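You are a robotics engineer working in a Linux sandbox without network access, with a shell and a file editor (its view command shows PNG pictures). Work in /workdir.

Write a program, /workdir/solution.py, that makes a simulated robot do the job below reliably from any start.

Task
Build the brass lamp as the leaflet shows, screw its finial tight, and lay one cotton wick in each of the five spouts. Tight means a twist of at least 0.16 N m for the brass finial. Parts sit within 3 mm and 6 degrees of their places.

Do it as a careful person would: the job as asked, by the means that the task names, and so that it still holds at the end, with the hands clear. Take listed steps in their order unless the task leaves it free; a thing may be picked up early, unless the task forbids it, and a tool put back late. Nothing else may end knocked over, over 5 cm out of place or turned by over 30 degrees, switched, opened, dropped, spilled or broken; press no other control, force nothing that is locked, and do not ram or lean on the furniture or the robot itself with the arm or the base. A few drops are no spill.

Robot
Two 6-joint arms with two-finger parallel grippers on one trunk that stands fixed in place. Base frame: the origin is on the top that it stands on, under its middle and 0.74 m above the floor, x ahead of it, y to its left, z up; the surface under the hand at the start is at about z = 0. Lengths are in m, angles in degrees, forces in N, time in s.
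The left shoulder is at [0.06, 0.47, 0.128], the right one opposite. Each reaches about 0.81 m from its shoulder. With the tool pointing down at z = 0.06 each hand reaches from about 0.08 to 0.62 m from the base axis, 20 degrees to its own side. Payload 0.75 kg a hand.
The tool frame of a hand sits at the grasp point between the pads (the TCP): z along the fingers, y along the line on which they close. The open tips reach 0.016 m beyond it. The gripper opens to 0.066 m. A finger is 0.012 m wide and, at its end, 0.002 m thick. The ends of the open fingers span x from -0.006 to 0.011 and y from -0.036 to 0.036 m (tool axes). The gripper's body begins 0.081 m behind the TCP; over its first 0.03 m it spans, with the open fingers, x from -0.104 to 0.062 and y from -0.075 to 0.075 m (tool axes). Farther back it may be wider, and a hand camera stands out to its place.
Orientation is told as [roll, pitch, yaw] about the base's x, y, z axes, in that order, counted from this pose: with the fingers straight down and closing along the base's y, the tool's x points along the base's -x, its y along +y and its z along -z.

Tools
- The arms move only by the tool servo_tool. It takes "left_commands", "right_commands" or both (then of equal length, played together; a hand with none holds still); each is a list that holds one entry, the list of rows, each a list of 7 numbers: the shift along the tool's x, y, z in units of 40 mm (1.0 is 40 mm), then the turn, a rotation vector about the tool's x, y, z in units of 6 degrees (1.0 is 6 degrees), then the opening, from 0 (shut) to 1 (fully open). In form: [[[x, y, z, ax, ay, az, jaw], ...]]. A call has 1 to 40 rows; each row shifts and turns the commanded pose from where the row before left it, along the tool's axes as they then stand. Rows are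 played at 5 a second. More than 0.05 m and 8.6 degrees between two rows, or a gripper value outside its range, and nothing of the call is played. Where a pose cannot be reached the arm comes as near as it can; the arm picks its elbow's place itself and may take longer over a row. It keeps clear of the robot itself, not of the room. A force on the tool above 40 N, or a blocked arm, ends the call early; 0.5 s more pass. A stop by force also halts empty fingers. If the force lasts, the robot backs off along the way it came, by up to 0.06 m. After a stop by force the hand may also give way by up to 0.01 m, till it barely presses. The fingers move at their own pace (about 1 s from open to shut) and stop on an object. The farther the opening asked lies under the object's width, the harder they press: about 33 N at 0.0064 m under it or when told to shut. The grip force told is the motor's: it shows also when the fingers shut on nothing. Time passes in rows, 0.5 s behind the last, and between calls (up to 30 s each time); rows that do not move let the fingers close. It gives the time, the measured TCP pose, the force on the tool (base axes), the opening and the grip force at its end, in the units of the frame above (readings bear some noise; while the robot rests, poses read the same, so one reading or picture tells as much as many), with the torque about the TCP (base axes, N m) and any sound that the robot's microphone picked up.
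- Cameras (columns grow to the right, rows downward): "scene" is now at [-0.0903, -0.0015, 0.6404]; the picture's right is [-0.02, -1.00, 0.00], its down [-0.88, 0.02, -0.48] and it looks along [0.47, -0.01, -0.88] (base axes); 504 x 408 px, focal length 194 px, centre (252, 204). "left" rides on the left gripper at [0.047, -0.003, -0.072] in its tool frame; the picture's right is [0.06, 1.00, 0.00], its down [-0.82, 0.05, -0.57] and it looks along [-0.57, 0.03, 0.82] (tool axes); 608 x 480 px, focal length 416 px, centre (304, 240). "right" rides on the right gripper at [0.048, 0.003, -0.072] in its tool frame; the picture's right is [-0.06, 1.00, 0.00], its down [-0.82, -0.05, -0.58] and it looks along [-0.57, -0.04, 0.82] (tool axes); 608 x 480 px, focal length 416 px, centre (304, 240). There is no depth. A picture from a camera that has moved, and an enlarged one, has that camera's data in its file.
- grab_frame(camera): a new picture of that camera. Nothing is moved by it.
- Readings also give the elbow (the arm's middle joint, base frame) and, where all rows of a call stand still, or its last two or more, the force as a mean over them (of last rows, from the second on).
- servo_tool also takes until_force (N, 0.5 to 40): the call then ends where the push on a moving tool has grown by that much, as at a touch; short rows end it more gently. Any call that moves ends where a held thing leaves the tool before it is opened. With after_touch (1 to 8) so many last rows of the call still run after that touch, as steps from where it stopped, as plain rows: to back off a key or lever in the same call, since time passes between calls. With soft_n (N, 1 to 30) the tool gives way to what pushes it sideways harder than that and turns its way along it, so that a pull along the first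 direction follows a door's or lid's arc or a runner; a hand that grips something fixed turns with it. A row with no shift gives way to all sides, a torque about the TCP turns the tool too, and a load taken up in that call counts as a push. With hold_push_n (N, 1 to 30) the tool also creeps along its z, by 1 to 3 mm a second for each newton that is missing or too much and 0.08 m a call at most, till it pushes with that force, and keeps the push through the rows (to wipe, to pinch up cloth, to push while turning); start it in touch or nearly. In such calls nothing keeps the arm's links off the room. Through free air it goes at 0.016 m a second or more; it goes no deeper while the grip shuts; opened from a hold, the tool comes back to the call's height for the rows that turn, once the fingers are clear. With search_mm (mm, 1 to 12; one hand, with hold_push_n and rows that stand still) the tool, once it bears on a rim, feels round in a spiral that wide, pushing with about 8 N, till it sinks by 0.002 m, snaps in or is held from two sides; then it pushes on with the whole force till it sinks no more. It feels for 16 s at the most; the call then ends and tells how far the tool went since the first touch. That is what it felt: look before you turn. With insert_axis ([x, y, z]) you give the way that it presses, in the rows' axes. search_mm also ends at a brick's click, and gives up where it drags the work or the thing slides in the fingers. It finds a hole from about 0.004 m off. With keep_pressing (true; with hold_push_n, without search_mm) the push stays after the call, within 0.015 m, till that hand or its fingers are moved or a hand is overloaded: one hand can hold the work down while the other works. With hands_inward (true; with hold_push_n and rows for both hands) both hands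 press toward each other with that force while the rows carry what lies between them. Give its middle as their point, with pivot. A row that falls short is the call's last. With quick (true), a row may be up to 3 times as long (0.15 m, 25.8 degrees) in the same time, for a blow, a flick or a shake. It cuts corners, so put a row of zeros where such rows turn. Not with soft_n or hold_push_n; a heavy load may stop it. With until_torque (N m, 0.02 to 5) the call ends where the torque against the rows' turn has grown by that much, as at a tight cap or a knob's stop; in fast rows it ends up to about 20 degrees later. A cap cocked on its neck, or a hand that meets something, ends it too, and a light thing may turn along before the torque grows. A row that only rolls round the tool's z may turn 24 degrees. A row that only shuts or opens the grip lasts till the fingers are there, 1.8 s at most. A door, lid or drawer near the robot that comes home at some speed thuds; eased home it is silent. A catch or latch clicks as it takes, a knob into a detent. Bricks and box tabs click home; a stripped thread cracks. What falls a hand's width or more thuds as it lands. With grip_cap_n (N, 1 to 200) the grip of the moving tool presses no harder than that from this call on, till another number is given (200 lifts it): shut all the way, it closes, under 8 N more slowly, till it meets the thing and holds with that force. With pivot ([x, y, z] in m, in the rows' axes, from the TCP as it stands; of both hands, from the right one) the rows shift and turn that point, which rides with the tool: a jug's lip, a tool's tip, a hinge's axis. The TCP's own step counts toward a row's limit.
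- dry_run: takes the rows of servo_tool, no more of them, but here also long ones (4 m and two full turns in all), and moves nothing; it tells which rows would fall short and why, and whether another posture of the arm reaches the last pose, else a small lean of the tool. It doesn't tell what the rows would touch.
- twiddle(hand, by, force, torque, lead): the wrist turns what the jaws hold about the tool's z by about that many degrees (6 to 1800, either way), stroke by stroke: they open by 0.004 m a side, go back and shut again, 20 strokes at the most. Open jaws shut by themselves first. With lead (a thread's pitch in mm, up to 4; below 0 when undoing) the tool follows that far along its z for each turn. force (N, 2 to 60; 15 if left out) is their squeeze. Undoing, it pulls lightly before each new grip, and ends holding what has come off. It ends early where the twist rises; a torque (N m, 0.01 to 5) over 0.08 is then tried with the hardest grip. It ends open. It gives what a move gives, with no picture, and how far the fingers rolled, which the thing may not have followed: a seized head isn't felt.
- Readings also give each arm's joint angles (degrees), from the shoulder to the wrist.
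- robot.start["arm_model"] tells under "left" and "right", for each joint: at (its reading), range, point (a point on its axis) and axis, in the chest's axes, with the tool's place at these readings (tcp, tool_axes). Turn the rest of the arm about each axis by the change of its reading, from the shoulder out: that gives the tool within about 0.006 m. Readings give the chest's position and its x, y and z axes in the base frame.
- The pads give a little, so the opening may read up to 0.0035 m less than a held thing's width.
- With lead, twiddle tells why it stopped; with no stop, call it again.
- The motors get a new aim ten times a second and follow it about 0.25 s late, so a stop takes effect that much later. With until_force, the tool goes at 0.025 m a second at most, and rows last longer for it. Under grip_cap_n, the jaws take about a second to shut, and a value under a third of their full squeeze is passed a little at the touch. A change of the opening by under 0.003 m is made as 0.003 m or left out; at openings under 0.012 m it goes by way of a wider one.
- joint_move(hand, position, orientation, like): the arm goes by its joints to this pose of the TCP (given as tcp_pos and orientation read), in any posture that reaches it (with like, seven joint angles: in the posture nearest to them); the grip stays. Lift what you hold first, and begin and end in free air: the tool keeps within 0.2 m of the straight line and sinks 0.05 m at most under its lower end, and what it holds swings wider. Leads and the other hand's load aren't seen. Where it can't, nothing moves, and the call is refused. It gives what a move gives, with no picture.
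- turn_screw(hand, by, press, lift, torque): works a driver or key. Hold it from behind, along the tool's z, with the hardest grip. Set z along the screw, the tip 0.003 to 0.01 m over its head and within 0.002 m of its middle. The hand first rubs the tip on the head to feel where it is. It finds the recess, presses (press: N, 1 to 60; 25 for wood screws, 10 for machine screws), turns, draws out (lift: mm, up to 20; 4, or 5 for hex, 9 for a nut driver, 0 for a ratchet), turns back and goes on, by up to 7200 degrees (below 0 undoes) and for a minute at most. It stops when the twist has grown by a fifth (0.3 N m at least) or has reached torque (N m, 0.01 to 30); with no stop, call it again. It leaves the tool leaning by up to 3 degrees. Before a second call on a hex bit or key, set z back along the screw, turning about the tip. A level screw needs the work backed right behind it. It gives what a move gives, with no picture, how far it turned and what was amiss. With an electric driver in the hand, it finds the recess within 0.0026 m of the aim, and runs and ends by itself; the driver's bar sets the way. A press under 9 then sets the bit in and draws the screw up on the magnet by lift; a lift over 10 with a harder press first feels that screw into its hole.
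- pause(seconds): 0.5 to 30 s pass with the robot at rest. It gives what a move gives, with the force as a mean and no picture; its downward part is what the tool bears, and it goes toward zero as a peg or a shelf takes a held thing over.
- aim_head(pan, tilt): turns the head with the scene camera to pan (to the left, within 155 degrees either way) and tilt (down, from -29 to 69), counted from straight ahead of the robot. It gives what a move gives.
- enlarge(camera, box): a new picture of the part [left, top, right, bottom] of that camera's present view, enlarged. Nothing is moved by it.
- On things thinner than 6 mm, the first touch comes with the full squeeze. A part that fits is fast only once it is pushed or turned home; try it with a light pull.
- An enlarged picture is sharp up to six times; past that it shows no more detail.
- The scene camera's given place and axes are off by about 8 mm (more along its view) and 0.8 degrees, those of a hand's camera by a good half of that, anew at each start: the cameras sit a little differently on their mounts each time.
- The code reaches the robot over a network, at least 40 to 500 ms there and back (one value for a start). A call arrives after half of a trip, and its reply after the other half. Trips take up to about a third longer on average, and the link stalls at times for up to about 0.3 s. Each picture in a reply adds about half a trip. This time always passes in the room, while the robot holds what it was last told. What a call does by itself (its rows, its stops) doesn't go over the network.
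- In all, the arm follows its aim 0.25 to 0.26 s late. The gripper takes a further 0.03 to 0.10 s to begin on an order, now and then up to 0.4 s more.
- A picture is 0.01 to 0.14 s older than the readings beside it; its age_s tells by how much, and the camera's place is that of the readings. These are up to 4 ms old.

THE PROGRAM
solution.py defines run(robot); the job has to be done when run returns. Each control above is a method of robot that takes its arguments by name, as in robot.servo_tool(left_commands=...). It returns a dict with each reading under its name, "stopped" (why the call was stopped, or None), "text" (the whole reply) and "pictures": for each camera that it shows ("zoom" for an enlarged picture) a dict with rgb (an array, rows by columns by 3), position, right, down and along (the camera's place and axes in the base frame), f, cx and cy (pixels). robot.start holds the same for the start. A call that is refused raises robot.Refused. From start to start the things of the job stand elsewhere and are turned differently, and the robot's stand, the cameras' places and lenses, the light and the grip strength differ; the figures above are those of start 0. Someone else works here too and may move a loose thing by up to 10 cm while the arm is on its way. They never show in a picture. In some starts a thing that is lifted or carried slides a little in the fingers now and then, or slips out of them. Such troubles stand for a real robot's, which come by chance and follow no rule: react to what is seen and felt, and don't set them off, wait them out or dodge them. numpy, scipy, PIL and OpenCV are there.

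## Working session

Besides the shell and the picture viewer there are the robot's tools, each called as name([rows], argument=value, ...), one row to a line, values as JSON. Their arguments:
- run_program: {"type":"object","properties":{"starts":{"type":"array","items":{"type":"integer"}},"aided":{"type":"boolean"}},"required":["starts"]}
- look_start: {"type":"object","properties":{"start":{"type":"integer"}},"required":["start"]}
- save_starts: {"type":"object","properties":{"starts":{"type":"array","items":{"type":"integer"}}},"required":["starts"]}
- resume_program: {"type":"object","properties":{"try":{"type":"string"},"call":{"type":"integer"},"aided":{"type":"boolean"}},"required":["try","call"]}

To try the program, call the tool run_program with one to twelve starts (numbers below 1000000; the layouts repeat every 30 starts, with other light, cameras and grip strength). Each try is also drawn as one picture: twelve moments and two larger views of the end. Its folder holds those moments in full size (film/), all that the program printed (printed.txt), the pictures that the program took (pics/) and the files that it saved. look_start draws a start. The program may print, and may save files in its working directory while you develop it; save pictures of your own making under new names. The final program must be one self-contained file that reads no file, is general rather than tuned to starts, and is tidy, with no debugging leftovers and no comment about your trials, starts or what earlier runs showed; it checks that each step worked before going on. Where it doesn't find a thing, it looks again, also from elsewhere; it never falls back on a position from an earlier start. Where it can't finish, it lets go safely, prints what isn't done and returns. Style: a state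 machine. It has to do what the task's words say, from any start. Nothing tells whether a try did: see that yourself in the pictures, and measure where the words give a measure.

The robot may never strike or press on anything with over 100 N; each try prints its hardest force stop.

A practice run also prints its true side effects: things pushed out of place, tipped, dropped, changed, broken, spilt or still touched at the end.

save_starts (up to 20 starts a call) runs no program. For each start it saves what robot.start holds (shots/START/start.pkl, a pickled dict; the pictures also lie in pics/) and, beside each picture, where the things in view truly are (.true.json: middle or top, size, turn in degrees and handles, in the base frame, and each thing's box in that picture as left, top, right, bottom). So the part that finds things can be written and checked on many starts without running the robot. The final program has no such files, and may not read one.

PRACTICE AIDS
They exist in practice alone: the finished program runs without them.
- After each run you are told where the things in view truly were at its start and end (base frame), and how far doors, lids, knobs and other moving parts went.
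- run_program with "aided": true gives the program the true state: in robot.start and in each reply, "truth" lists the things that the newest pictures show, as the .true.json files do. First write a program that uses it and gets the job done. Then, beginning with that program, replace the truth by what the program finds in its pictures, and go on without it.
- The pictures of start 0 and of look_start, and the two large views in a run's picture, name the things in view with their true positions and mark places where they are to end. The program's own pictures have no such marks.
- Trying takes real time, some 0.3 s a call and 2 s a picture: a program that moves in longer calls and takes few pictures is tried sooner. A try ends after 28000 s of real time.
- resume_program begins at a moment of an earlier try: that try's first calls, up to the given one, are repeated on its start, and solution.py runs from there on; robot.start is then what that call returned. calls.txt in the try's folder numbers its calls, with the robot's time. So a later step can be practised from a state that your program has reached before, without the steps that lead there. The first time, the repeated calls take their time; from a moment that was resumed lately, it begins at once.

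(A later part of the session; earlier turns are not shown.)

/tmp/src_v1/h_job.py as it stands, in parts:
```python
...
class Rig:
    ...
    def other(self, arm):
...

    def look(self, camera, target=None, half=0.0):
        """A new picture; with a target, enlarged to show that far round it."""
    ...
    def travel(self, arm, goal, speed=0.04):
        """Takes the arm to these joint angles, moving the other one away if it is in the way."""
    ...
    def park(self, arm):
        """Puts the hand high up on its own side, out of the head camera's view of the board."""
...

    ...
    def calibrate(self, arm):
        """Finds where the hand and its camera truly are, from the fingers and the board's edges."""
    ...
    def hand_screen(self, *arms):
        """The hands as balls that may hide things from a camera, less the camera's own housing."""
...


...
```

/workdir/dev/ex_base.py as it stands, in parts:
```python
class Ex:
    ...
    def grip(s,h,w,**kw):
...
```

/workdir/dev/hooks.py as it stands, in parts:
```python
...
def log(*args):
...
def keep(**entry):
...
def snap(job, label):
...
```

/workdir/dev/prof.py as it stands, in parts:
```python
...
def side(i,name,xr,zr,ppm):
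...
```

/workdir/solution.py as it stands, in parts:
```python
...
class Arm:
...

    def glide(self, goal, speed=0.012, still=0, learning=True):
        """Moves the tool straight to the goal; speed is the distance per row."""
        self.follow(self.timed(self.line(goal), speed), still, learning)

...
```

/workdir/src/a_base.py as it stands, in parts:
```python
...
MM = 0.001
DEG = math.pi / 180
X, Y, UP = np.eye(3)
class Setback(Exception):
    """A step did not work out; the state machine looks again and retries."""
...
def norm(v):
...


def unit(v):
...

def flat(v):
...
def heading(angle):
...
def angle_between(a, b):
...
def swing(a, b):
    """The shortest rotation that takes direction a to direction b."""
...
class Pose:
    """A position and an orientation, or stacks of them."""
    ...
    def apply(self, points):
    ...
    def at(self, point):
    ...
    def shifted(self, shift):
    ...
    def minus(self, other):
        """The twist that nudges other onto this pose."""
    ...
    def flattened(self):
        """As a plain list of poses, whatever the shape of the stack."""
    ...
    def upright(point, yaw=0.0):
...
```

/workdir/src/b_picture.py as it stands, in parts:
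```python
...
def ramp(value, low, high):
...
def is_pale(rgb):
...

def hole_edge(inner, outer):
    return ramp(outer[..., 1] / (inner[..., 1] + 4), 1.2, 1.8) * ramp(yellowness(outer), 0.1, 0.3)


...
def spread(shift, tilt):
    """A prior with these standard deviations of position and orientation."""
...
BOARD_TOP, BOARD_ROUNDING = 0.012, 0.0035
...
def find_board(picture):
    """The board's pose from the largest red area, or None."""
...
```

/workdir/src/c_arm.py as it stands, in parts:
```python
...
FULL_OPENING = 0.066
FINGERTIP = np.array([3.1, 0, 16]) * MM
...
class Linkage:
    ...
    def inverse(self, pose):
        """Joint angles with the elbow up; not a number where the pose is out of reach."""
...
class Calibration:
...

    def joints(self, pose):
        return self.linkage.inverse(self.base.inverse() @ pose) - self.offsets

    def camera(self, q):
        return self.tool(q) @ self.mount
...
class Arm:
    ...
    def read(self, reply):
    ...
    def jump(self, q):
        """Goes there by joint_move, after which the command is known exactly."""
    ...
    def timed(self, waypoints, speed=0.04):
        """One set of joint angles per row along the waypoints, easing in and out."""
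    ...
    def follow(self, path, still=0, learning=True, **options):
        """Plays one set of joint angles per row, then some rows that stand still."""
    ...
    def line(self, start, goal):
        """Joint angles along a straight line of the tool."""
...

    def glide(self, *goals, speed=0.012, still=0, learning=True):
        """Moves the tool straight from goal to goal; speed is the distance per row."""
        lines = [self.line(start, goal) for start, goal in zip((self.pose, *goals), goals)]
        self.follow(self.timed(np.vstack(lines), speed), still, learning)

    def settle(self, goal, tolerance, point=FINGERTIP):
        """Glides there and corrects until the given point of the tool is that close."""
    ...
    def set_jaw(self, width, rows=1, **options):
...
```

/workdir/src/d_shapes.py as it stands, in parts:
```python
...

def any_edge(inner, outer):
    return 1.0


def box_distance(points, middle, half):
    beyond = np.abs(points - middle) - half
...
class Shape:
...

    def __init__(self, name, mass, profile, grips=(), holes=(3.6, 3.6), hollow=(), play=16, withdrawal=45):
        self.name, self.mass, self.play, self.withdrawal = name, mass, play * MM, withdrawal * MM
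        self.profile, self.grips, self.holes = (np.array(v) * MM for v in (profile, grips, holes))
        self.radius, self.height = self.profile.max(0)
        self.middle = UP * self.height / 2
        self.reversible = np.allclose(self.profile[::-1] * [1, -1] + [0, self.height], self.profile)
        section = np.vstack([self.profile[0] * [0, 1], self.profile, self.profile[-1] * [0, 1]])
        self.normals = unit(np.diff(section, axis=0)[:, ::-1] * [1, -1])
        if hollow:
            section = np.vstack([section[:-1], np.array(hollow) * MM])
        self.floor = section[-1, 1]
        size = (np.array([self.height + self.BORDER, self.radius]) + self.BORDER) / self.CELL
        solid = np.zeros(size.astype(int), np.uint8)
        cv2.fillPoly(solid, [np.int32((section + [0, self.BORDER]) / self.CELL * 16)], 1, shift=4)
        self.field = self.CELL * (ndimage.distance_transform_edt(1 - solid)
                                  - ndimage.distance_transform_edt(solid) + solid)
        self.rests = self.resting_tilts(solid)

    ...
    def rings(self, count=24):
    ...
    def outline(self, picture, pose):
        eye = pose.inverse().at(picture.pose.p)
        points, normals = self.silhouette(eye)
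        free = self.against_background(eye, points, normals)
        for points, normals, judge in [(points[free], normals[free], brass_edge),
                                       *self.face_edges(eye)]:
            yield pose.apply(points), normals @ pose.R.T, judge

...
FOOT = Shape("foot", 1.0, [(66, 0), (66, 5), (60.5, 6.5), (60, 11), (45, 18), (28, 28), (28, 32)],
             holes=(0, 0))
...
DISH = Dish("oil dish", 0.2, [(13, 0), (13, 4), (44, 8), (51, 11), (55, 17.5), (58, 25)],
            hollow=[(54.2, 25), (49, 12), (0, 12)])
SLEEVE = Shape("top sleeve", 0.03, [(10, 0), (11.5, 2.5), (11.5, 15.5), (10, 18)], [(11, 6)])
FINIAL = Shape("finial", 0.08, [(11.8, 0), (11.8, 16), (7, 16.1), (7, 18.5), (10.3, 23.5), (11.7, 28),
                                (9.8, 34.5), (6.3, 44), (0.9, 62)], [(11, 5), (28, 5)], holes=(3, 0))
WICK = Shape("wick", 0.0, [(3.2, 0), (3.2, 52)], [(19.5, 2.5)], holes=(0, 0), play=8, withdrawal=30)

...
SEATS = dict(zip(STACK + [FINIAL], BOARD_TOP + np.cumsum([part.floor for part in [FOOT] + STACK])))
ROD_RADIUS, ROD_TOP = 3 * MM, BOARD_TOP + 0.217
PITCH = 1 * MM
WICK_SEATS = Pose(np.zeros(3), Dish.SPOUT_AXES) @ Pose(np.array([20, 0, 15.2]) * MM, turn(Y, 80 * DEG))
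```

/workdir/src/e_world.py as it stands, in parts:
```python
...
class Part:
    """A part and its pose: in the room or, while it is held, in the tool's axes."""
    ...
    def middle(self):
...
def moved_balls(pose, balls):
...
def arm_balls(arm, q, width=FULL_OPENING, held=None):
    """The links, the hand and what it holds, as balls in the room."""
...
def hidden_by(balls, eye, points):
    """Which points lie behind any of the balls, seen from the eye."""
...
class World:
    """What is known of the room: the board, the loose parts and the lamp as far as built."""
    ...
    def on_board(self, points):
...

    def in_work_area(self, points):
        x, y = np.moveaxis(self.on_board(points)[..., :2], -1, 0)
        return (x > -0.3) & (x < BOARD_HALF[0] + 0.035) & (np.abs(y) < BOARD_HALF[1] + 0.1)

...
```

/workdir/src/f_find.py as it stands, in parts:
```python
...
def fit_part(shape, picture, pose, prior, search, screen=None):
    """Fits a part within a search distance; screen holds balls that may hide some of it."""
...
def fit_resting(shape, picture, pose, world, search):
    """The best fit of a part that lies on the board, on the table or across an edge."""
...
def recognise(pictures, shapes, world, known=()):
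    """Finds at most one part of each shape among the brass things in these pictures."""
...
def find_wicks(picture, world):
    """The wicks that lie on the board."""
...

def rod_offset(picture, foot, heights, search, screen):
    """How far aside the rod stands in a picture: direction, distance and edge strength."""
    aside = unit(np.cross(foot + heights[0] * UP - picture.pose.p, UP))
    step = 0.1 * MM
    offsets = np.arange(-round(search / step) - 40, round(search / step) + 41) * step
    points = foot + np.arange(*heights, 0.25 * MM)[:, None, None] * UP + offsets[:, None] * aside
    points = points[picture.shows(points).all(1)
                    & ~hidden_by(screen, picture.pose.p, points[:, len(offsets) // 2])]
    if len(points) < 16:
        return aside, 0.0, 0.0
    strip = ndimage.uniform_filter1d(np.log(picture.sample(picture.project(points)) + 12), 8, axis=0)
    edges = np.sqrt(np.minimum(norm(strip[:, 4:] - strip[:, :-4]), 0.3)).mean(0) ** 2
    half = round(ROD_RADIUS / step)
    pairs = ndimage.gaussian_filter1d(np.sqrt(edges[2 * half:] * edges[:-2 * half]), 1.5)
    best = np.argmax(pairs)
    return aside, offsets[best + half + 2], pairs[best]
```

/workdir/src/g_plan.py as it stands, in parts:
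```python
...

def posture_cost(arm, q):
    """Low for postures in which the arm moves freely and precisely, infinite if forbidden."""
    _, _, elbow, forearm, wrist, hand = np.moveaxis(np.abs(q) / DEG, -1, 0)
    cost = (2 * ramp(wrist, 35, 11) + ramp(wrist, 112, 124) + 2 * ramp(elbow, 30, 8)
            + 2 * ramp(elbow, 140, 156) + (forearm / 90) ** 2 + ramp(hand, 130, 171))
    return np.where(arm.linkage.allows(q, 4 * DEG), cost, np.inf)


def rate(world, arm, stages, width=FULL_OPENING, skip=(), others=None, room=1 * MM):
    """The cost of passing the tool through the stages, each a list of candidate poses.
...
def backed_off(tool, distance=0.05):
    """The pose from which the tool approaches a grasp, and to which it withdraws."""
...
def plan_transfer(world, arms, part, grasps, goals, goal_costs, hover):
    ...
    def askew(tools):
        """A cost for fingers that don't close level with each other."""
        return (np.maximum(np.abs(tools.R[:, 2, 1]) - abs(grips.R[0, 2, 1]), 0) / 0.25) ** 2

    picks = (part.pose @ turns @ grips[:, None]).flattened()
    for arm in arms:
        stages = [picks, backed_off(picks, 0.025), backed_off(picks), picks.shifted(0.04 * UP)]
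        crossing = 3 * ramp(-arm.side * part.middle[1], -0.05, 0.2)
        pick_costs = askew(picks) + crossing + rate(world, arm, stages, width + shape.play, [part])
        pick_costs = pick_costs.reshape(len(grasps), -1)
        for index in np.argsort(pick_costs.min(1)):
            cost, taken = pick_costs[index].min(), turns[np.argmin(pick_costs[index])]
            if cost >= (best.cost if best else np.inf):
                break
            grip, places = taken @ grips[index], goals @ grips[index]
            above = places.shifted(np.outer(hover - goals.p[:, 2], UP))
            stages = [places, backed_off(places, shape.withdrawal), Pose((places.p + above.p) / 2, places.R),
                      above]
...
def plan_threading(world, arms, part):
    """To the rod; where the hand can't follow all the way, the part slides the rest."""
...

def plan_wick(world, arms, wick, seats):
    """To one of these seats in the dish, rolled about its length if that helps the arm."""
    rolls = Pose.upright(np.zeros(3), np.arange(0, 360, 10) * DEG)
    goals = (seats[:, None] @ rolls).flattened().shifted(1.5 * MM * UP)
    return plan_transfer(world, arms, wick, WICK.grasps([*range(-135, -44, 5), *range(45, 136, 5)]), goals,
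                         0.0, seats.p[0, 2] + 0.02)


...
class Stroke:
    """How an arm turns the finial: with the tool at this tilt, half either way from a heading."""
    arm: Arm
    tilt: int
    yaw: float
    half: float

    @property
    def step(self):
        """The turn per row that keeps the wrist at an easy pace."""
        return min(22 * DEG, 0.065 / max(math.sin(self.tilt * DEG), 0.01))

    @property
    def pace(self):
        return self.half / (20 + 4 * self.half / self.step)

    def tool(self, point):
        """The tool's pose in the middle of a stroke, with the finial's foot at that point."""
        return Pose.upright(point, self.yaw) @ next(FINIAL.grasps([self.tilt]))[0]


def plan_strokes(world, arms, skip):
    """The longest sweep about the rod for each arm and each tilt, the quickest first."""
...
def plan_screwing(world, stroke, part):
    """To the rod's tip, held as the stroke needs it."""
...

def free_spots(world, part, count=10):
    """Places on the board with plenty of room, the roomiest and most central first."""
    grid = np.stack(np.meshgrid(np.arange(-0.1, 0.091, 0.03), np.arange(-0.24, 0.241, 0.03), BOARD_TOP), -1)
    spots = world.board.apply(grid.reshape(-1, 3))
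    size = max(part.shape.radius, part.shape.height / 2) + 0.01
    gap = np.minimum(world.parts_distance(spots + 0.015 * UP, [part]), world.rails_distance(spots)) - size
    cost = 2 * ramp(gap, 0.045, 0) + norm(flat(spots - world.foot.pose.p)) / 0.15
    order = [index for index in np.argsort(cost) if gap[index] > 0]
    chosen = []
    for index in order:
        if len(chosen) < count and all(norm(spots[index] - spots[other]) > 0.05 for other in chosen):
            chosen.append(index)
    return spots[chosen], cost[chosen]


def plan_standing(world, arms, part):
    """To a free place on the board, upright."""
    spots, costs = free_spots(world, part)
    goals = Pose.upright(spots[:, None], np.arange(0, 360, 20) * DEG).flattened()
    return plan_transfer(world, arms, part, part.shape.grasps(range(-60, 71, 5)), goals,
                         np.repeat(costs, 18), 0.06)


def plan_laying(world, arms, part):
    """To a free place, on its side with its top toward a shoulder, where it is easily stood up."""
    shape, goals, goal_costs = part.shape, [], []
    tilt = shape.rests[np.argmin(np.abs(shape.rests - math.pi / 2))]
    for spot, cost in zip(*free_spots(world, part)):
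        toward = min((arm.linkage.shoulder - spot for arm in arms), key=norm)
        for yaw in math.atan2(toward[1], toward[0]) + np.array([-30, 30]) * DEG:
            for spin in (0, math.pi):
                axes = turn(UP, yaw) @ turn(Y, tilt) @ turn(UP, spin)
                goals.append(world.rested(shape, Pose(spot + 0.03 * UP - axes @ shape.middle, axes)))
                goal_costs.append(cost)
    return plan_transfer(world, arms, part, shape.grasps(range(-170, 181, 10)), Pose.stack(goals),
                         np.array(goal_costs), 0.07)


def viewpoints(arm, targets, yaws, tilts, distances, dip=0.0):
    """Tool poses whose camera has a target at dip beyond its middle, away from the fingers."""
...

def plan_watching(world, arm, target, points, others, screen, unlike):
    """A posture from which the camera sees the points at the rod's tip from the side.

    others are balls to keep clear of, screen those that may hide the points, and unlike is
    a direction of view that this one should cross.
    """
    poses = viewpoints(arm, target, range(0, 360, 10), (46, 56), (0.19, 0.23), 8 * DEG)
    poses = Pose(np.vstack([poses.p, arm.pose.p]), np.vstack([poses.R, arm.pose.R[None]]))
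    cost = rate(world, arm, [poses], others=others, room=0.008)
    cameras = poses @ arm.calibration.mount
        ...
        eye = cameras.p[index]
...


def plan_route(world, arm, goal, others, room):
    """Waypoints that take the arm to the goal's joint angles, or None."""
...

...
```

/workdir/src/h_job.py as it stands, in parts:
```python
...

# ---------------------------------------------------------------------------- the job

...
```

```bash
cd /workdir; python - <<'EOF'
def sub(path, old, new, count=1):
    s=open(path).read()
    assert old in s, (path, old)
    open(path,'w').write(s.replace(old,new,count))
import os
s=open('src/h_job.py').read()
i=s.index('# ---------------------------------------------------------------------------- the job')
open('src/h_rig.py','w').write(s[:i]); os.remove('src/h_job.py')
sub('src/c_arm.py','''    def glide(self, *goals, speed=0.012, still=0, learning=True):
        """Moves the tool straight from goal to goal; speed is the distance per row."""
        lines = [self.line(start, goal) for start, goal in zip((self.pose, *goals), goals)]
        self.follow(self.timed(np.vstack(lines), speed), still, learning)''','''    def glide(self, goal, speed=0.012, still=0, learning=True):
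        """Moves the tool straight to the goal; speed is the distance per row."""
        self.follow(self.timed(self.line(self.pose, goal), speed), still, learning)''')
sub('src/c_arm.py','''    def joints(self, pose):
        return self.calibration.joints(pose)

    def band''','''    @property
    def load_pose(self):
        return self.pose @ self.held.pose

    def joints(self, pose):
        return self.calibration.joints(pose)

    def band''')
sub('src/b_picture.py','''def hole_edge(''','''def cotton_edge(inner, outer):
    return (0.1 + 0.9 * is_pale(inner)) * (1 - 0.85 * is_pale(outer))


def hole_edge(''')
sub('src/d_shapes.py','''holes=(3.6, 3.6), hollow=(), play=16, withdrawal=45):
        self.name, self.mass, self.play, self.withdrawal = name, mass, play * MM, withdrawal * MM
''','''holes=(3.6, 3.6), hollow=(), edge=brass_edge,
                 play=16, withdrawal=45):
        self.name, self.mass, self.edge = name, mass, edge
        self.play, self.withdrawal = play * MM, withdrawal * MM
''')
sub('src/d_shapes.py','[(points[free], normals[free], brass_edge),','[(points[free], normals[free], self.edge),')
sub('src/d_shapes.py','holes=(0, 0), play=8,','holes=(0, 0), edge=cotton_edge,\n             play=8,')
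sub('src/d_shapes.py','''def any_edge(inner, outer):
    return 1.0


''','')
sub('src/d_shapes.py','PITCH = 1 * MM\n','THREAD_RADIUS, THREAD_LENGTH, PITCH = 2.75 * MM, 11 * MM, 1 * MM\n')
sub('src/e_world.py','''    def in_work_area''','''    def placed(self, shape):
        return next((part for part in self.built if part.shape is shape), None)

    def move_lamp(self, foot):
        """Notes a new place of the foot, and so of all that sits on it."""
        for part in self.built:
            part.pose = part.pose.shifted(flat(foot.pose.p - self.foot.pose.p))
        self.foot = foot

    def empty_seats(self):
        """Where the wicks are to lie in the spouts that have none yet."""
        seats = self.placed(DISH).pose @ WICK_SEATS
        wicks = [part.middle for part in self.built if part.shape is WICK]
        return [seats[k] for k in range(5) if all(norm(seats[k].at(WICK.middle) - wick) > 0.02 for wick in wicks)]

    def in_work_area''')
sub('src/f_find.py','def rod_offset(picture, foot, heights, search, screen):','def rod_offset(picture, foot, heights, search, screen):')
sub('src/f_find.py','''    half = round(ROD_RADIUS / step)''','''    half = round((THREAD_RADIUS if heights[0] > ROD_TOP - 1.5 * THREAD_LENGTH else ROD_RADIUS) / step)''')
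sub('src/g_plan.py','''rate(world, arm, stages, width + shape.play, [part])
        pick_costs =''','''rate(world, arm, stages, width + PICKING_PLAY, [part])
        pick_costs =''')
sub('src/g_plan.py','''def posture_cost(''','''PICKING_PLAY = 16 * MM


def posture_cost(''')
sub('src/g_plan.py','''def free_spots(world, part, count=10):
    """Places on the board with plenty of room, the roomiest and most central first."""''','''def free_spots(world, part, taker, count=10):
    """Roomy places on the board, near the lamp or near the arm that is to take the part next."""''')
sub('src/g_plan.py','''    order = [index for index''','''    if taker:
        cost += 8 * ramp(norm(flat(spots - taker.linkage.shoulder)), 0.35, 0.65)
    order = [index for index''')
sub('src/g_plan.py','''def plan_standing(world, arms, part):
    """To a free place on the board, upright."""
    spots, costs = free_spots(world, part)''','''def plan_standing(world, arms, part, taker=None):
    """To a free place on the board, upright."""
    spots, costs = free_spots(world, part, taker)''')
sub('src/g_plan.py','''def plan_laying(world, arms, part):''','''def plan_laying(world, arms, part, taker=None):''')
sub('src/g_plan.py','zip(*free_spots(world, part)):','zip(*free_spots(world, part, taker)):')
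s=open('src/g_plan.py').read()
a=s.index('def plan_watching'); b=s.index('def plan_route')
s=s[:a]+'''def plan_view(world, arm, target, tilts, distances):
    """The easiest posture from which the camera sees the target, or None."""
    poses = viewpoints(arm, target, range(0, 360, 20), tilts, distances, 8 * DEG)
    cost = rate(world, arm, [poses], room=0.02)
    return arm.joints(poses[np.argmin(cost)]) if np.isfinite(cost.min()) else None


def plan_watching(world, arm, slopes, points, others, screen, wanted):
    """A posture from which the camera sees the points at the rod's tip from the side.

    slopes are the angles (degrees) at which it may look down, others balls to keep clear of
    and screen those that may hide the points. The view should show offsets along wanted.
    """
    target = world.rod(ROD_TOP + 0.01)
    poses = viewpoints(arm, target, range(0, 360, 10), 47 - np.array(slopes), (0.19, 0.23), 8 * DEG)
    poses = Pose(np.vstack([poses.p, arm.pose.p]), np.vstack([poses.R, arm.pose.R[None]]))
    cost = rate(world, arm, [poses], others=others, room=0.008)
    cameras = poses @ arm.calibration.mount
    sights = target - cameras.p
    slope = angle_between(sights[-1], UP) / DEG - 90
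    stays = (angle_between(cameras.axis[-1], sights[-1]) < 12 * DEG and norm(sights[-1]) < 0.25
             and min(slopes) - 3 < slope < max(slopes) + 3)
    cost[-1] += -2 if stays else np.inf
    cost += 8 * norm(wanted) * ramp(norm(np.cross(unit(flat(sights)), unit(wanted))), 0.95, 0.3)
    for index in np.nonzero(np.isfinite(cost))[0]:
        cost[index] += 5 * hidden_by(screen, cameras.p[index], points).mean()
    if not np.isfinite(cost.min()):
        raise Setback(f"the {arm.name} hand finds no place to watch the rod from")
    return arm.joints(poses[np.argmin(cost)])


'''+s[b:]
open('src/g_plan.py','w').write(s)
EOF
cat > src/i_job.py <<'EOF'
# ---------------------------------------------------------------------------- the job

class Estimate:
    """The uncertainty of a level offset or lean that is seen from one side at a time."""

    def __init__(self, doubt, noise):
        self.covariance, self.noise = np.diag([doubt, doubt, 0]) ** 2, noise

    def correction(self, aside, surprise):
        """What to add, when the value along aside was seen to be greater than thought by surprise."""
        gain = self.covariance @ aside / (aside @ self.covariance @ aside + self.noise ** 2)
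        self.covariance = self.covariance - np.outer(gain, aside) @ self.covariance
        return gain * surprise

    def age(self):
        self.covariance = self.covariance + np.diag([1, 1, 0]) * (2 * self.noise) ** 2

    def worst(self):
        """The direction in which it is least known, and the doubt that way."""
        values, vectors = np.linalg.eigh(self.covariance)
        return vectors[:, 2] * np.sign(vectors[:, 2] @ heading(1.0)), math.sqrt(values[2])


class Job(Rig):
    """The state machine. Each state does one step, checks it and returns the next state."""
    PATIENCE = 8
    HOVER = 5 * MM
    SEARCH = np.array([0, 1.2, -1.2, 0, 2.2, -2.2, 0.6, -0.6, 3.2, -3.2]) * MM

    def __init__(self, robot):
        super().__init__(robot)
        self.plan = self.placing = self.stroke = self.offset = self.lean = self.missing = None
        self.setbacks, self.tight = 0, False

    def run(self, state):
        while state:
            snap(self, state.__name__)  # dev
            try:
                state = state()
            except (Setback, self.robot.Refused) as setback:
                print("Setback:", setback)
                self.setbacks += 1
                state = self.recover if self.setbacks < self.PATIENCE else None

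    # -------- getting to know the room

    def orient(self):
        """Finds the board and takes the hands out of the head camera's view."""
        self.world = World(self.find_board())
        for arm in self.arms.values():
            inward = unit(flat(arm.linkage.shoulder - arm.pose.p))
            arm.jump(arm.joints(arm.pose.shifted(0.025 * UP + 0.04 * inward)))
            self.park(arm)
        self.world = World(self.find_board())
        return self.survey

    def survey(self):
        """Finds the foot and all loose parts from the head."""
        world = self.world
        for arm in self.arms.values():
            self.park(arm)
        pictures = [self.look("scene", world.board.at([-0.03, y, BOARD_TOP]), 0.17) for y in (0, 0.18, -0.18)]
        self.find_foot(pictures[0])
        world.loose = []
        for shapes in ([DISH], [shape for shape in SEATS if shape is not DISH]):
            world.loose += recognise(pictures, [shape for shape in shapes if not world.placed(shape)], world,
                                     [world.foot] + world.built + world.loose)
        for picture in pictures:
            self.note_wicks(picture)
        wicks = [part.middle for part in world.loose if part.shape is WICK]
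        if world.rails is None and wicks:
            world.rails = flat(world.on_board(np.median(wicks, 0)))
        for part in [world.foot] + world.loose:  # dev
            log("  ", part.shape.name, part.middle / MM, angle_between(part.pose.axis, UP) / DEG, part.score)  # dev
        return self.calibrate_arms

    def find_foot(self, picture):
        world = self.world
        if world.foot:
            screen = np.vstack([moved_balls(part.pose, part.shape.balls()) for part in world.built]
                               or np.zeros((1, 4)))
            prior = spread(np.array([10, 10, 0.3]) * MM, 0.2 * DEG)
            fit = fit_part(FOOT, picture, world.foot.pose, prior, 12 * MM, screen)
            log("foot again", fit.support, fit.count, (fit.pose.p - world.foot.pose.p) / MM)  # dev
            if fit.support > 0.55:
                return world.move_lamp(Part(FOOT, fit.pose))
        found = recognise([picture], [FOOT], world)
        if not found:
            raise Setback("the lamp's foot isn't in sight")
        world.move_lamp(found[0])

    def note_wicks(self, picture):
        for wick in find_wicks(picture, self.world):
            if all(norm(wick.middle - part.middle) > 0.008 for part in self.world.loose):
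                self.world.loose.append(wick)

    def calibrate_arms(self):
        for arm in self.arms.values():
            if not arm.calibrated:
                self.calibrate(arm)
                self.park(arm)
        self.room = 0.02
        return self.choose

    def search(self):
        """Looks for the missing part with the hands' cameras, all over the work area."""
        world, shape = self.world, self.missing
        for arm in self.arms.values():
            for x, y in ((0.05, 0.18), (-0.1, 0.2), (-0.16, 0.05), (0.1, 0.03), (0, 0.34)):
                goal = plan_view(world, arm, world.board.at([x, y * arm.side, 0]), (-25, -10), (0.26, 0.32))
                if goal is None:
                    continue
                arm.jaw = FULL_OPENING
                self.travel(arm, goal)
                picture = self.look(arm.name)
                if shape is WICK:
                    self.note_wicks(picture)
                else:
                    world.loose += recognise([picture], [shape], world, [world.foot] + world.built + world.loose)
                if any(part.shape is shape for part in world.loose):
                    return self.choose
            self.park(arm)
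        self.setbacks += self.PATIENCE // 2
        raise Setback(f"the {shape.name} is nowhere to be seen")

    # -------- choosing the next step

    def choose(self):
        """Finds the leaflet's next step and plans it."""
        world = self.world
        shape = next((shape for shape in SEATS if not world.placed(shape)), WICK)
        if shape is WICK and not self.tight:
            return self.screw
        if shape is WICK and not world.empty_seats():
            return self.inspect
        parts = sorted((part for part in world.loose if part.shape is shape), key=lambda part: -part.middle[1])
        if not parts:
            self.missing = shape
            return self.search
        ways = {WICK: self.wick_ways, FINIAL: self.finial_ways}.get(shape, self.piece_ways)
        for self.plan, self.placing in ways(*parts):
            if self.plan:
                log("plan", shape.name, self.placing.__name__, self.plan.arm.name, self.plan.cost, "tilt", angle_between(self.plan.grip.axis, -UP) / DEG, "goal", (self.plan.goal.p - world.rod(SEATS.get(shape, 0))) / MM, np.degrees(self.plan.arm.joints(self.plan.part.pose @ self.plan.grip)).round(), np.degrees(self.plan.arm.joints(self.plan.goal @ self.plan.grip)).round())  # dev
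                return self.pick
        raise Setback(f"neither hand can take the {shape.name}")

    def piece_ways(self, part):
        """Straight to the rod, or else first to a place from which that can be done."""
        arms = self.arms.values()
        yield plan_threading(self.world, arms, part), self.thread
        yield plan_standing(self.world, arms, part), self.set_down
        yield plan_laying(self.world, arms, part), self.set_down

    def finial_ways(self, part):
        arms = self.arms.values()
        strokes = plan_strokes(self.world, arms, [part])
        for self.stroke in strokes[:4]:
            yield plan_screwing(self.world, self.stroke, part), self.start_finial
        for stroke in strokes[:1]:
            yield plan_standing(self.world, arms, part, stroke.arm), self.set_down
            yield plan_laying(self.world, arms, part, stroke.arm), self.set_down

    def wick_ways(self, *wicks):
        """The spout farthest from the right arm gets the wick nearest to the left arm."""
        arms = self.arms.values()
        seat = max(self.world.empty_seats(),
                   key=lambda seat: norm(seat.at(WICK.middle) - self.arms["right"].linkage.shoulder))
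        for wick in wicks:
            yield plan_wick(self.world, arms, wick, seat), self.lay_wick
        taker = min(arms, key=lambda arm: norm(seat.at(WICK.middle) - arm.linkage.shoulder))
        for wick in wicks:
            yield plan_laying(self.world, arms, wick, taker), self.set_down

    # -------- taking and putting

    def pick(self):
        """Has a last look at the part from close by, grips it and lifts it."""
        plan, world = self.plan, self.world
        arm, part, shape = plan.arm, plan.part, plan.part.shape
        arm.jaw = min(plan.width + PICKING_PLAY, FULL_OPENING)
        self.travel(arm, arm.joints(backed_off(part.pose @ plan.grip)))
        part.pose = self.look_closely(arm, part)
        grasp = part.pose @ plan.grip
        arm.glide(backed_off(grasp, 0.012), still=1)
        arm.settle(grasp, 1.2 * MM)
        log("at grasp", (arm.pose.at(FINGERTIP) - grasp.at(FINGERTIP)) / MM)  # dev
        arm.set_jaw(0.0)
        log("closed", arm.width / MM, plan.width / MM, arm.reply[arm.name + "_grip_force"])  # dev
        world.loose.remove(part)
        arm.held = Part(shape, arm.pose.inverse() @ part.pose)
        self.check_grip(arm)
        arm.glide(arm.pose.shifted(0.04 * UP))
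        self.check_grip(arm)
        self.look_at_load(arm)
        return self.placing

    def look_closely(self, arm, part):
        """The pose of a loose part as this hand's camera finds it."""
        shape = part.shape
        picture = self.look(arm.name, part.middle, max(shape.radius, shape.height / 2) + 0.015)
        if shape is WICK:
            for wick in find_wicks(picture, self.world):
                log("close look", (wick.middle - part.middle) / MM, angle_between(wick.pose.axis, part.pose.axis) / DEG)  # dev
                axis = wick.pose.axis * np.sign(wick.pose.axis @ part.pose.axis)
                if norm(wick.middle - part.middle) < 0.01 and angle_between(axis, part.pose.axis) < 15 * DEG:
                    return Pose(wick.middle - axis * WICK.height / 2, swing(part.pose.axis, axis) @ part.pose.R)
        else:
            seen = fit_resting(shape, picture, part.pose, self.world, 5 * MM)
            log("close look", seen.score, seen.pose.minus(part.pose)[:3] / MM, seen.pose.minus(part.pose)[3:] / DEG)  # dev
            if seen.score > 0.62:
                return seen.pose
        raise Setback(f"the {shape.name} is no longer where it was")

    def check_grip(self, arm):
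        if not 0.8 * self.plan.width - 2.5 * MM < arm.width < self.plan.width + 5 * MM:
            raise Setback(f"the {arm.held.shape.name} isn't in the fingers as it should be")

    def look_at_load(self, arm):
        """Finds how the held part sits in the fingers now."""
        shape = arm.held.shape
        picture = self.look(arm.name, arm.load_pose.at(shape.middle), max(shape.radius, shape.height / 2) + 0.015)
        fits = [fit_part(shape, picture, arm.load_pose, spread(search * MM, 2 * search * DEG), 1.5 * search * MM,
                         self.hand_screen(arm)) for search in (2, 6)]
        fit = fits[fits[1].support > fits[0].support + 0.08]
        twist = fit.pose.minus(arm.load_pose)  # dev
        log("in hand", "%.2f %.2f" % (fits[0].support, fits[1].support), fit.count, twist[:3] @ arm.pose.R / MM, twist[3:] @ arm.pose.R / DEG, arm.width / MM)  # dev
        keep(picture=picture, shape=shape.name, pose=arm.load_pose, fit=fit.pose, screen=self.hand_screen(arm), kind="load")  # dev
        if fit.support > 0.35 and shape is not WICK:
            arm.held.pose = arm.pose.inverse() @ fit.pose

    def carry(self, arm, tool):
        self.travel(arm, arm.joints(tool), 0.03)
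        self.check_grip(arm)
        self.look_at_load(arm)

    def let_go(self, arm):
        shape = arm.held.shape
        arm.set_jaw(min(self.plan.width + shape.play, FULL_OPENING), 2)
        arm.held = None
        arm.glide(backed_off(arm.pose, shape.withdrawal), 0.015)

    def set_down(self):
        """Puts the held part on the board."""
        plan, world, arm = self.plan, self.world, self.plan.arm
        shape = arm.held.shape
        self.carry(arm, (plan.goal @ plan.grip).shifted(0.04 * UP))
        now = arm.load_pose
        goal = Pose(plan.goal.p, swing(now.axis, plan.goal.axis) @ now.R)
        tool = goal @ arm.held.pose.inverse()
        arm.glide(tool.shifted(0.006 * UP), still=1)
        arm.glide(tool.shifted(-1.5 * MM * UP), 0.003, still=1, learning=False)
        self.let_go(arm)
        world.loose.append(Part(shape, goal))
        return self.choose

    # -------- the pieces on the rod

    def over_rod(self, arm, height, aside=0.0):
        """The tool's pose that has the held part upright on the rod's line, its foot at that height."""
        now = arm.load_pose
        place = Pose(self.world.rod(height) + arm.bias + aside, swing(now.axis, UP) @ now.R)
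        return place @ arm.held.pose.inverse()

    def take_watch(self, arm, tools, wanted):
        """Moves the other hand to where it sees the held part and the rod's tip."""
        watcher, held = self.other(arm), arm.held
        balls = [arm_balls(arm, arm.joints(tool), min(arm.width + held.shape.play, FULL_OPENING), held)
                 for tool in [arm.pose] + tools]
        slopes = (8, 16) if self.world.placed(DISH) else (-7, 0) if held.shape is DISH else (-7, 0, 8)
        goal = plan_watching(self.world, watcher, slopes, arm.load_pose.apply(held.shape.rings(12).reshape(-1, 3)),
                             np.vstack(balls), self.hand_screen(arm), wanted)
        watcher.jaw = FULL_OPENING
        self.travel(watcher, goal)

    def sight_load(self, arm, watcher):
        """Corrects the rod's place and the held part's lean by one camera's view of both."""
        world, shape = self.world, arm.held.shape
        lowest = max(ROD_TOP - 0.035, SEATS[shape] + (13 if shape is SLEEVE else 1) * MM)
        highest = arm.load_pose.p[2] + min(shape.height, 0.045)
        picture = self.look(watcher.name, world.rod((lowest + highest) / 2),
                            max((highest - lowest) / 2, shape.radius * 0.9) + 0.008)
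        pose, rod, screen = arm.load_pose, world.rod(0) + watcher.bias, self.hand_screen(*{arm, watcher})
        fit = fit_part(shape, picture, pose.shifted(watcher.bias - arm.bias), spread(2.5 * MM, 4 * DEG), 5 * MM,
                       screen)
        eye = fit.pose.inverse().at(picture.pose.p)
        covered = shape.radius * max(eye[2] - ROD_TOP + fit.pose.p[2], 0) / norm(eye[:2])
        aside, offset, strength = rod_offset(
            picture, rod, (lowest, min(ROD_TOP - 2 * MM, fit.pose.p[2] - covered - MM)), 5 * MM, screen)
        miss = (fit.pose.p - rod) @ aside - offset
        log("  sight", watcher.name, "sup %.2f n %d" % (fit.support, fit.count), "rod %.2f %.3f" % (offset / MM, strength), "miss %.2f (model %.2f) lean %.1f (%.1f)" % (miss / MM, (pose.p - world.rod(0) - arm.bias) @ aside / MM, fit.pose.axis @ aside / DEG, pose.axis @ aside / DEG), "dz %.1f" % ((fit.pose.p - pose.p)[2] / MM), aside[:2])  # dev
        keep(picture=picture, shape=shape.name, pose=pose, fit=fit.pose, rod=rod, screen=screen, kind="sight")  # dev
        if fit.support > 0.3 and fit.count > 20 and strength > 0.05:
            arm.bias = arm.bias - self.offset.correction(aside, miss - (pose.p - world.rod(0) - arm.bias) @ aside)
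            if watcher is not arm:
                watcher.bias = watcher.bias + offset * aside
                axis = pose.axis + self.lean.correction(aside, (fit.pose.axis - pose.axis) @ aside)
                arm.held.pose = arm.pose.inverse() @ Pose(pose.p, swing(pose.axis, axis) @ pose.R)

    def present(self, arm, later):
        """Holds the part just over the rod, lined up from two sides; later are tool poses to keep free."""
        goal = self.plan.goal @ self.plan.grip
        self.carry(arm, goal.shifted((ROD_TOP + 0.02 - self.plan.goal.p[2]) * UP + arm.bias))
        self.offset, self.lean = Estimate(3 * MM, 0.25 * MM), Estimate(2 * DEG, 0.4 * DEG)
        arm.glide(self.over_rod(arm, ROD_TOP + 0.011), 0.006, still=2)
        if arm.held.shape is not DISH and norm(flat(arm.calibration.camera(arm.q).p - arm.load_pose.p)) > 0.022:
            self.sight_load(arm, arm)
        for _ in range(4):
            direction, doubt = self.offset.worst()
            if doubt < 0.75 * MM:
                break
            self.take_watch(arm, later, direction * (np.trace(self.offset.covariance) < 1.9 * doubt ** 2))
            self.sight_load(arm, self.other(arm))
        if self.offset.worst()[1] > 2.5 * MM:
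            raise Setback(f"the {arm.held.shape.name} and the rod aren't seen well enough")
        log("aligned", arm.bias / MM, self.offset.worst(), "lean", arm.load_pose.axis[:2] / DEG)  # dev
        arm.glide(self.over_rod(arm, ROD_TOP + self.HOVER), 0.004, still=2)

    def feel_down(self, arm, lowest):
        """Lowers the part in short steps; where it catches, lifts it and tries a little aside."""
        shape, height, catches = arm.held.shape, ROD_TOP + self.HOVER, 0
        aside = entry = np.zeros(3)
        while height > lowest:
            through = height < ROD_TOP - THREAD_LENGTH - shape.floor - 2 * MM
            height = max(lowest, height - (0.05 if through else 0.0115))
            arm.glide(self.over_rod(arm, height, aside), 0.008 if through else 0.003, still=1, learning=through)
            self.check_grip(arm)
            reached = arm.load_pose.p[2]
            log("  down to %.1f" % ((height - ROD_TOP) / MM), (arm.load_pose.p - self.world.rod(height) - arm.bias) / MM, aside[:2] / MM, arm.reply[arm.name + "_contact_force"])  # dev
            if reached < max(height + 2.5 * MM, lowest + 4 * MM):
                continue
            if catches == len(self.SEARCH):
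                raise Setback(f"the {shape.name} doesn't go down the rod")
            if reached > ROD_TOP - 4 * MM:
                self.offset.age()
                self.sight_load(arm, self.other(arm))
                aside = entry = self.SEARCH[catches] * self.offset.worst()[0]
            else:
                aside = entry + 0.8 * MM * heading(2.4 * catches)
            catches += 1
            height = reached + self.HOVER
            arm.glide(self.over_rod(arm, height, aside), 0.004, still=1, learning=False)

    def thread(self):
        """Lowers the held piece over the rod to its seat."""
        plan, world, arm = self.plan, self.world, self.plan.arm
        shape, low = arm.held.shape, plan.goal @ plan.grip
        self.present(arm, [low, backed_off(low)])
        self.feel_down(arm, plan.goal.p[2])
        axes = arm.load_pose.R
        part = Part(shape, Pose(world.rod(SEATS[shape]), swing(axes[:, 2], UP) @ axes))
        world.built.append(part)
        self.let_go(arm)
        picture = self.look(arm.name, part.middle, shape.radius + 0.02)
        fit = fit_part(shape, picture, part.pose.shifted(arm.bias), spread(np.array([1, 1, 3]) * MM, 1 * DEG),
                       4 * MM, self.hand_screen(arm))
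        log("seated", fit.support, (fit.pose.p - part.pose.p - arm.bias) / MM)  # dev
        keep(picture=picture, shape=shape.name, pose=part.pose, fit=fit.pose, screen=self.hand_screen(arm), kind="seated")  # dev
        self.setbacks = 0
        return self.choose

    # -------- the finial

    def swing_round(self, arm, tool, start, end, **options):
        """Swings the tool about the rod; start and end are angles from the given pose."""
        centre = Pose(self.world.rod(0) + arm.bias, np.eye(3))
        count = math.ceil(abs(end - start) / self.stroke.step + 1)
        pace = np.minimum(np.minimum(np.arange(count) + 0.5, count - np.arange(count) - 0.5), 1)
        angles = start + (end - start) * np.cumsum(pace) / pace.sum()
        arm.follow(arm.joints(centre @ Pose.upright(np.zeros(3), angles) @ centre.inverse() @ tool),
                   quick=True, **options)

    def start_finial(self):
        return None

    def screw(self):
        return None

    # -------- the wicks

    def lay_wick(self):
        """Lines the held wick up with its spout as the hand's camera sees it, and lays it in."""
        plan, world, arm = self.plan, self.world, self.plan.arm
        dish = world.placed(DISH)
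        seat, seen = dish.pose.inverse() @ plan.goal, dish.pose.shifted(arm.bias)
        self.carry(arm, (plan.goal @ plan.grip).shifted(0.02 * UP + arm.bias))
        for height in (0.009, 0.0):
            picture = self.look(arm.name)
            screen = np.vstack([self.hand_screen(arm), moved_balls(world.placed(FINIAL).pose, FINIAL.balls())])
            fit = fit_part(DISH, picture, seen, spread(np.array([3, 3, 1.5]) * MM, np.array([0.7, 0.7, 4]) * DEG),
                           4 * MM, screen)
            log("dish", fit.support, fit.count, fit.pose.minus(seen)[:3] / MM, fit.pose.minus(seen)[3:] / DEG)  # dev
            keep(picture=picture, shape=DISH.name, pose=seen, fit=fit.pose, screen=screen, kind="dish", wick=arm.load_pose)  # dev
            if fit.support < 0.3:
                raise Setback("the dish isn't seen well enough")
            seen = fit.pose
            tool = (seen @ seat @ arm.held.pose.inverse()).shifted(height * UP)
            if height:
                arm.settle(tool, 1 * MM)
            else:
                arm.glide(tool, 0.003, still=1, learning=False)
            log("wick at", (seen @ seat).inverse().at(arm.load_pose.at(WICK.middle)) / MM, (arm.pose.at(FINGERTIP) - tool.at(FINGERTIP)) / MM, arm.reply[arm.name + "_contact_force"])  # dev
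        self.look(arm.name)  # dev
        world.built.append(Part(WICK, dish.pose @ seat))
        self.let_go(arm)
        picture = self.look(arm.name)  # dev
        keep(picture=picture, shape=WICK.name, pose=seen @ seat, fit=seen, screen=self.hand_screen(arm), kind="laid")  # dev
        self.setbacks = 0
        return self.choose

    def find_dish(self):
        """Finds from the head how the dish is turned on the rod."""
        world, dish = self.world, self.world.placed(DISH)
        for arm in self.arms.values():
            self.park(arm)
        picture = self.look("scene", dish.middle + 0.015 * UP, 0.085)
        prior = spread(np.array([3, 3, 2]) * MM, np.array([0.7, 0.7, 5]) * DEG)
        fits = [fit_part(DISH, picture, dish.pose @ Pose.upright(np.zeros(3), yaw * DEG), prior, 4 * MM)
                for yaw in range(-36, 36, 6)]
        fit = max(fits, key=lambda fit: fit.support)
        log("dish from the head", np.array([f.support for f in fits]), fit.pose.minus(dish.pose)[:3] / MM, fit.pose.minus(dish.pose)[3:] / DEG)  # dev
        keep(picture=picture, shape=DISH.name, pose=dish.pose, fit=fit.pose, kind="headdish")  # dev
        dish.pose = Pose(dish.pose.p, swing(fit.pose.axis, UP) @ fit.pose.R)
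        return picture, fit.pose

    def inspect(self):
        self.find_dish()
        return None

    # -------- setbacks

    def recover(self):
        """Gets the hands empty and clear, and starts again from a new look."""
        for arm in self.arms.values():
            arm.read(self.robot.pause(seconds=0.5))
            if arm.held and arm.width > 2 * MM:
                return None
            arm.held = None
            arm.set_jaw(max(arm.width, 0.03), 2)
        return self.survey


def run(robot):
    job = Job(robot)
    job.run(job.orient)
EOF
python - <<'EOF'
def sub(path, old, new, count=1):
    s=open(path).read()
    assert old in s, (path, old)
    open(path,'w').write(s.replace(old,new,count))
sub('/workdir/src/g_plan.py','''def plan_wick(world, arms, wick, seats):
    """To one of these seats in the dish, rolled about its length if that helps the arm."""
    rolls = Pose.upright(np.zeros(3), np.arange(0, 360, 10) * DEG)
    goals = (seats[:, None] @ rolls).flattened().shifted(1.5 * MM * UP)''','''def plan_wick(world, arms, wick, seat):
    """To its seat in the dish, rolled about its length if that helps the arm."""
    goals = (seat @ Pose.upright(np.zeros(3), np.arange(0, 360, 10) * DEG)).shifted(1.5 * MM * UP)''')
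sub('/workdir/src/g_plan.py','0.0, seats.p[0, 2] + 0.02)','0.0, seat.p[2] + 0.02)')
EOF
python -c "
exec(open('/workdir/dev/load.py').read())
print('ok')"; python - <<'EOF'
import json,glob
T=json.load(open(glob.glob('/workdir/shots/0/pics/*scene*.true.json')[0])); print(T.keys()); print([t for t in T['things'] if 'finial' in t['name']])
EOF
```

```text
ok
dict_keys(['time_s', 'things'])
[{'name': 'brass finial', 'centre': [0.081, 0.006, 0.024], 'size': [0.024, 0.024, 0.062], 'yaw': -174.0, 'tilt': 89, 'foot_top_z': [0.011, 0.037], 'box': [241, 241, 261, 250]}]
```

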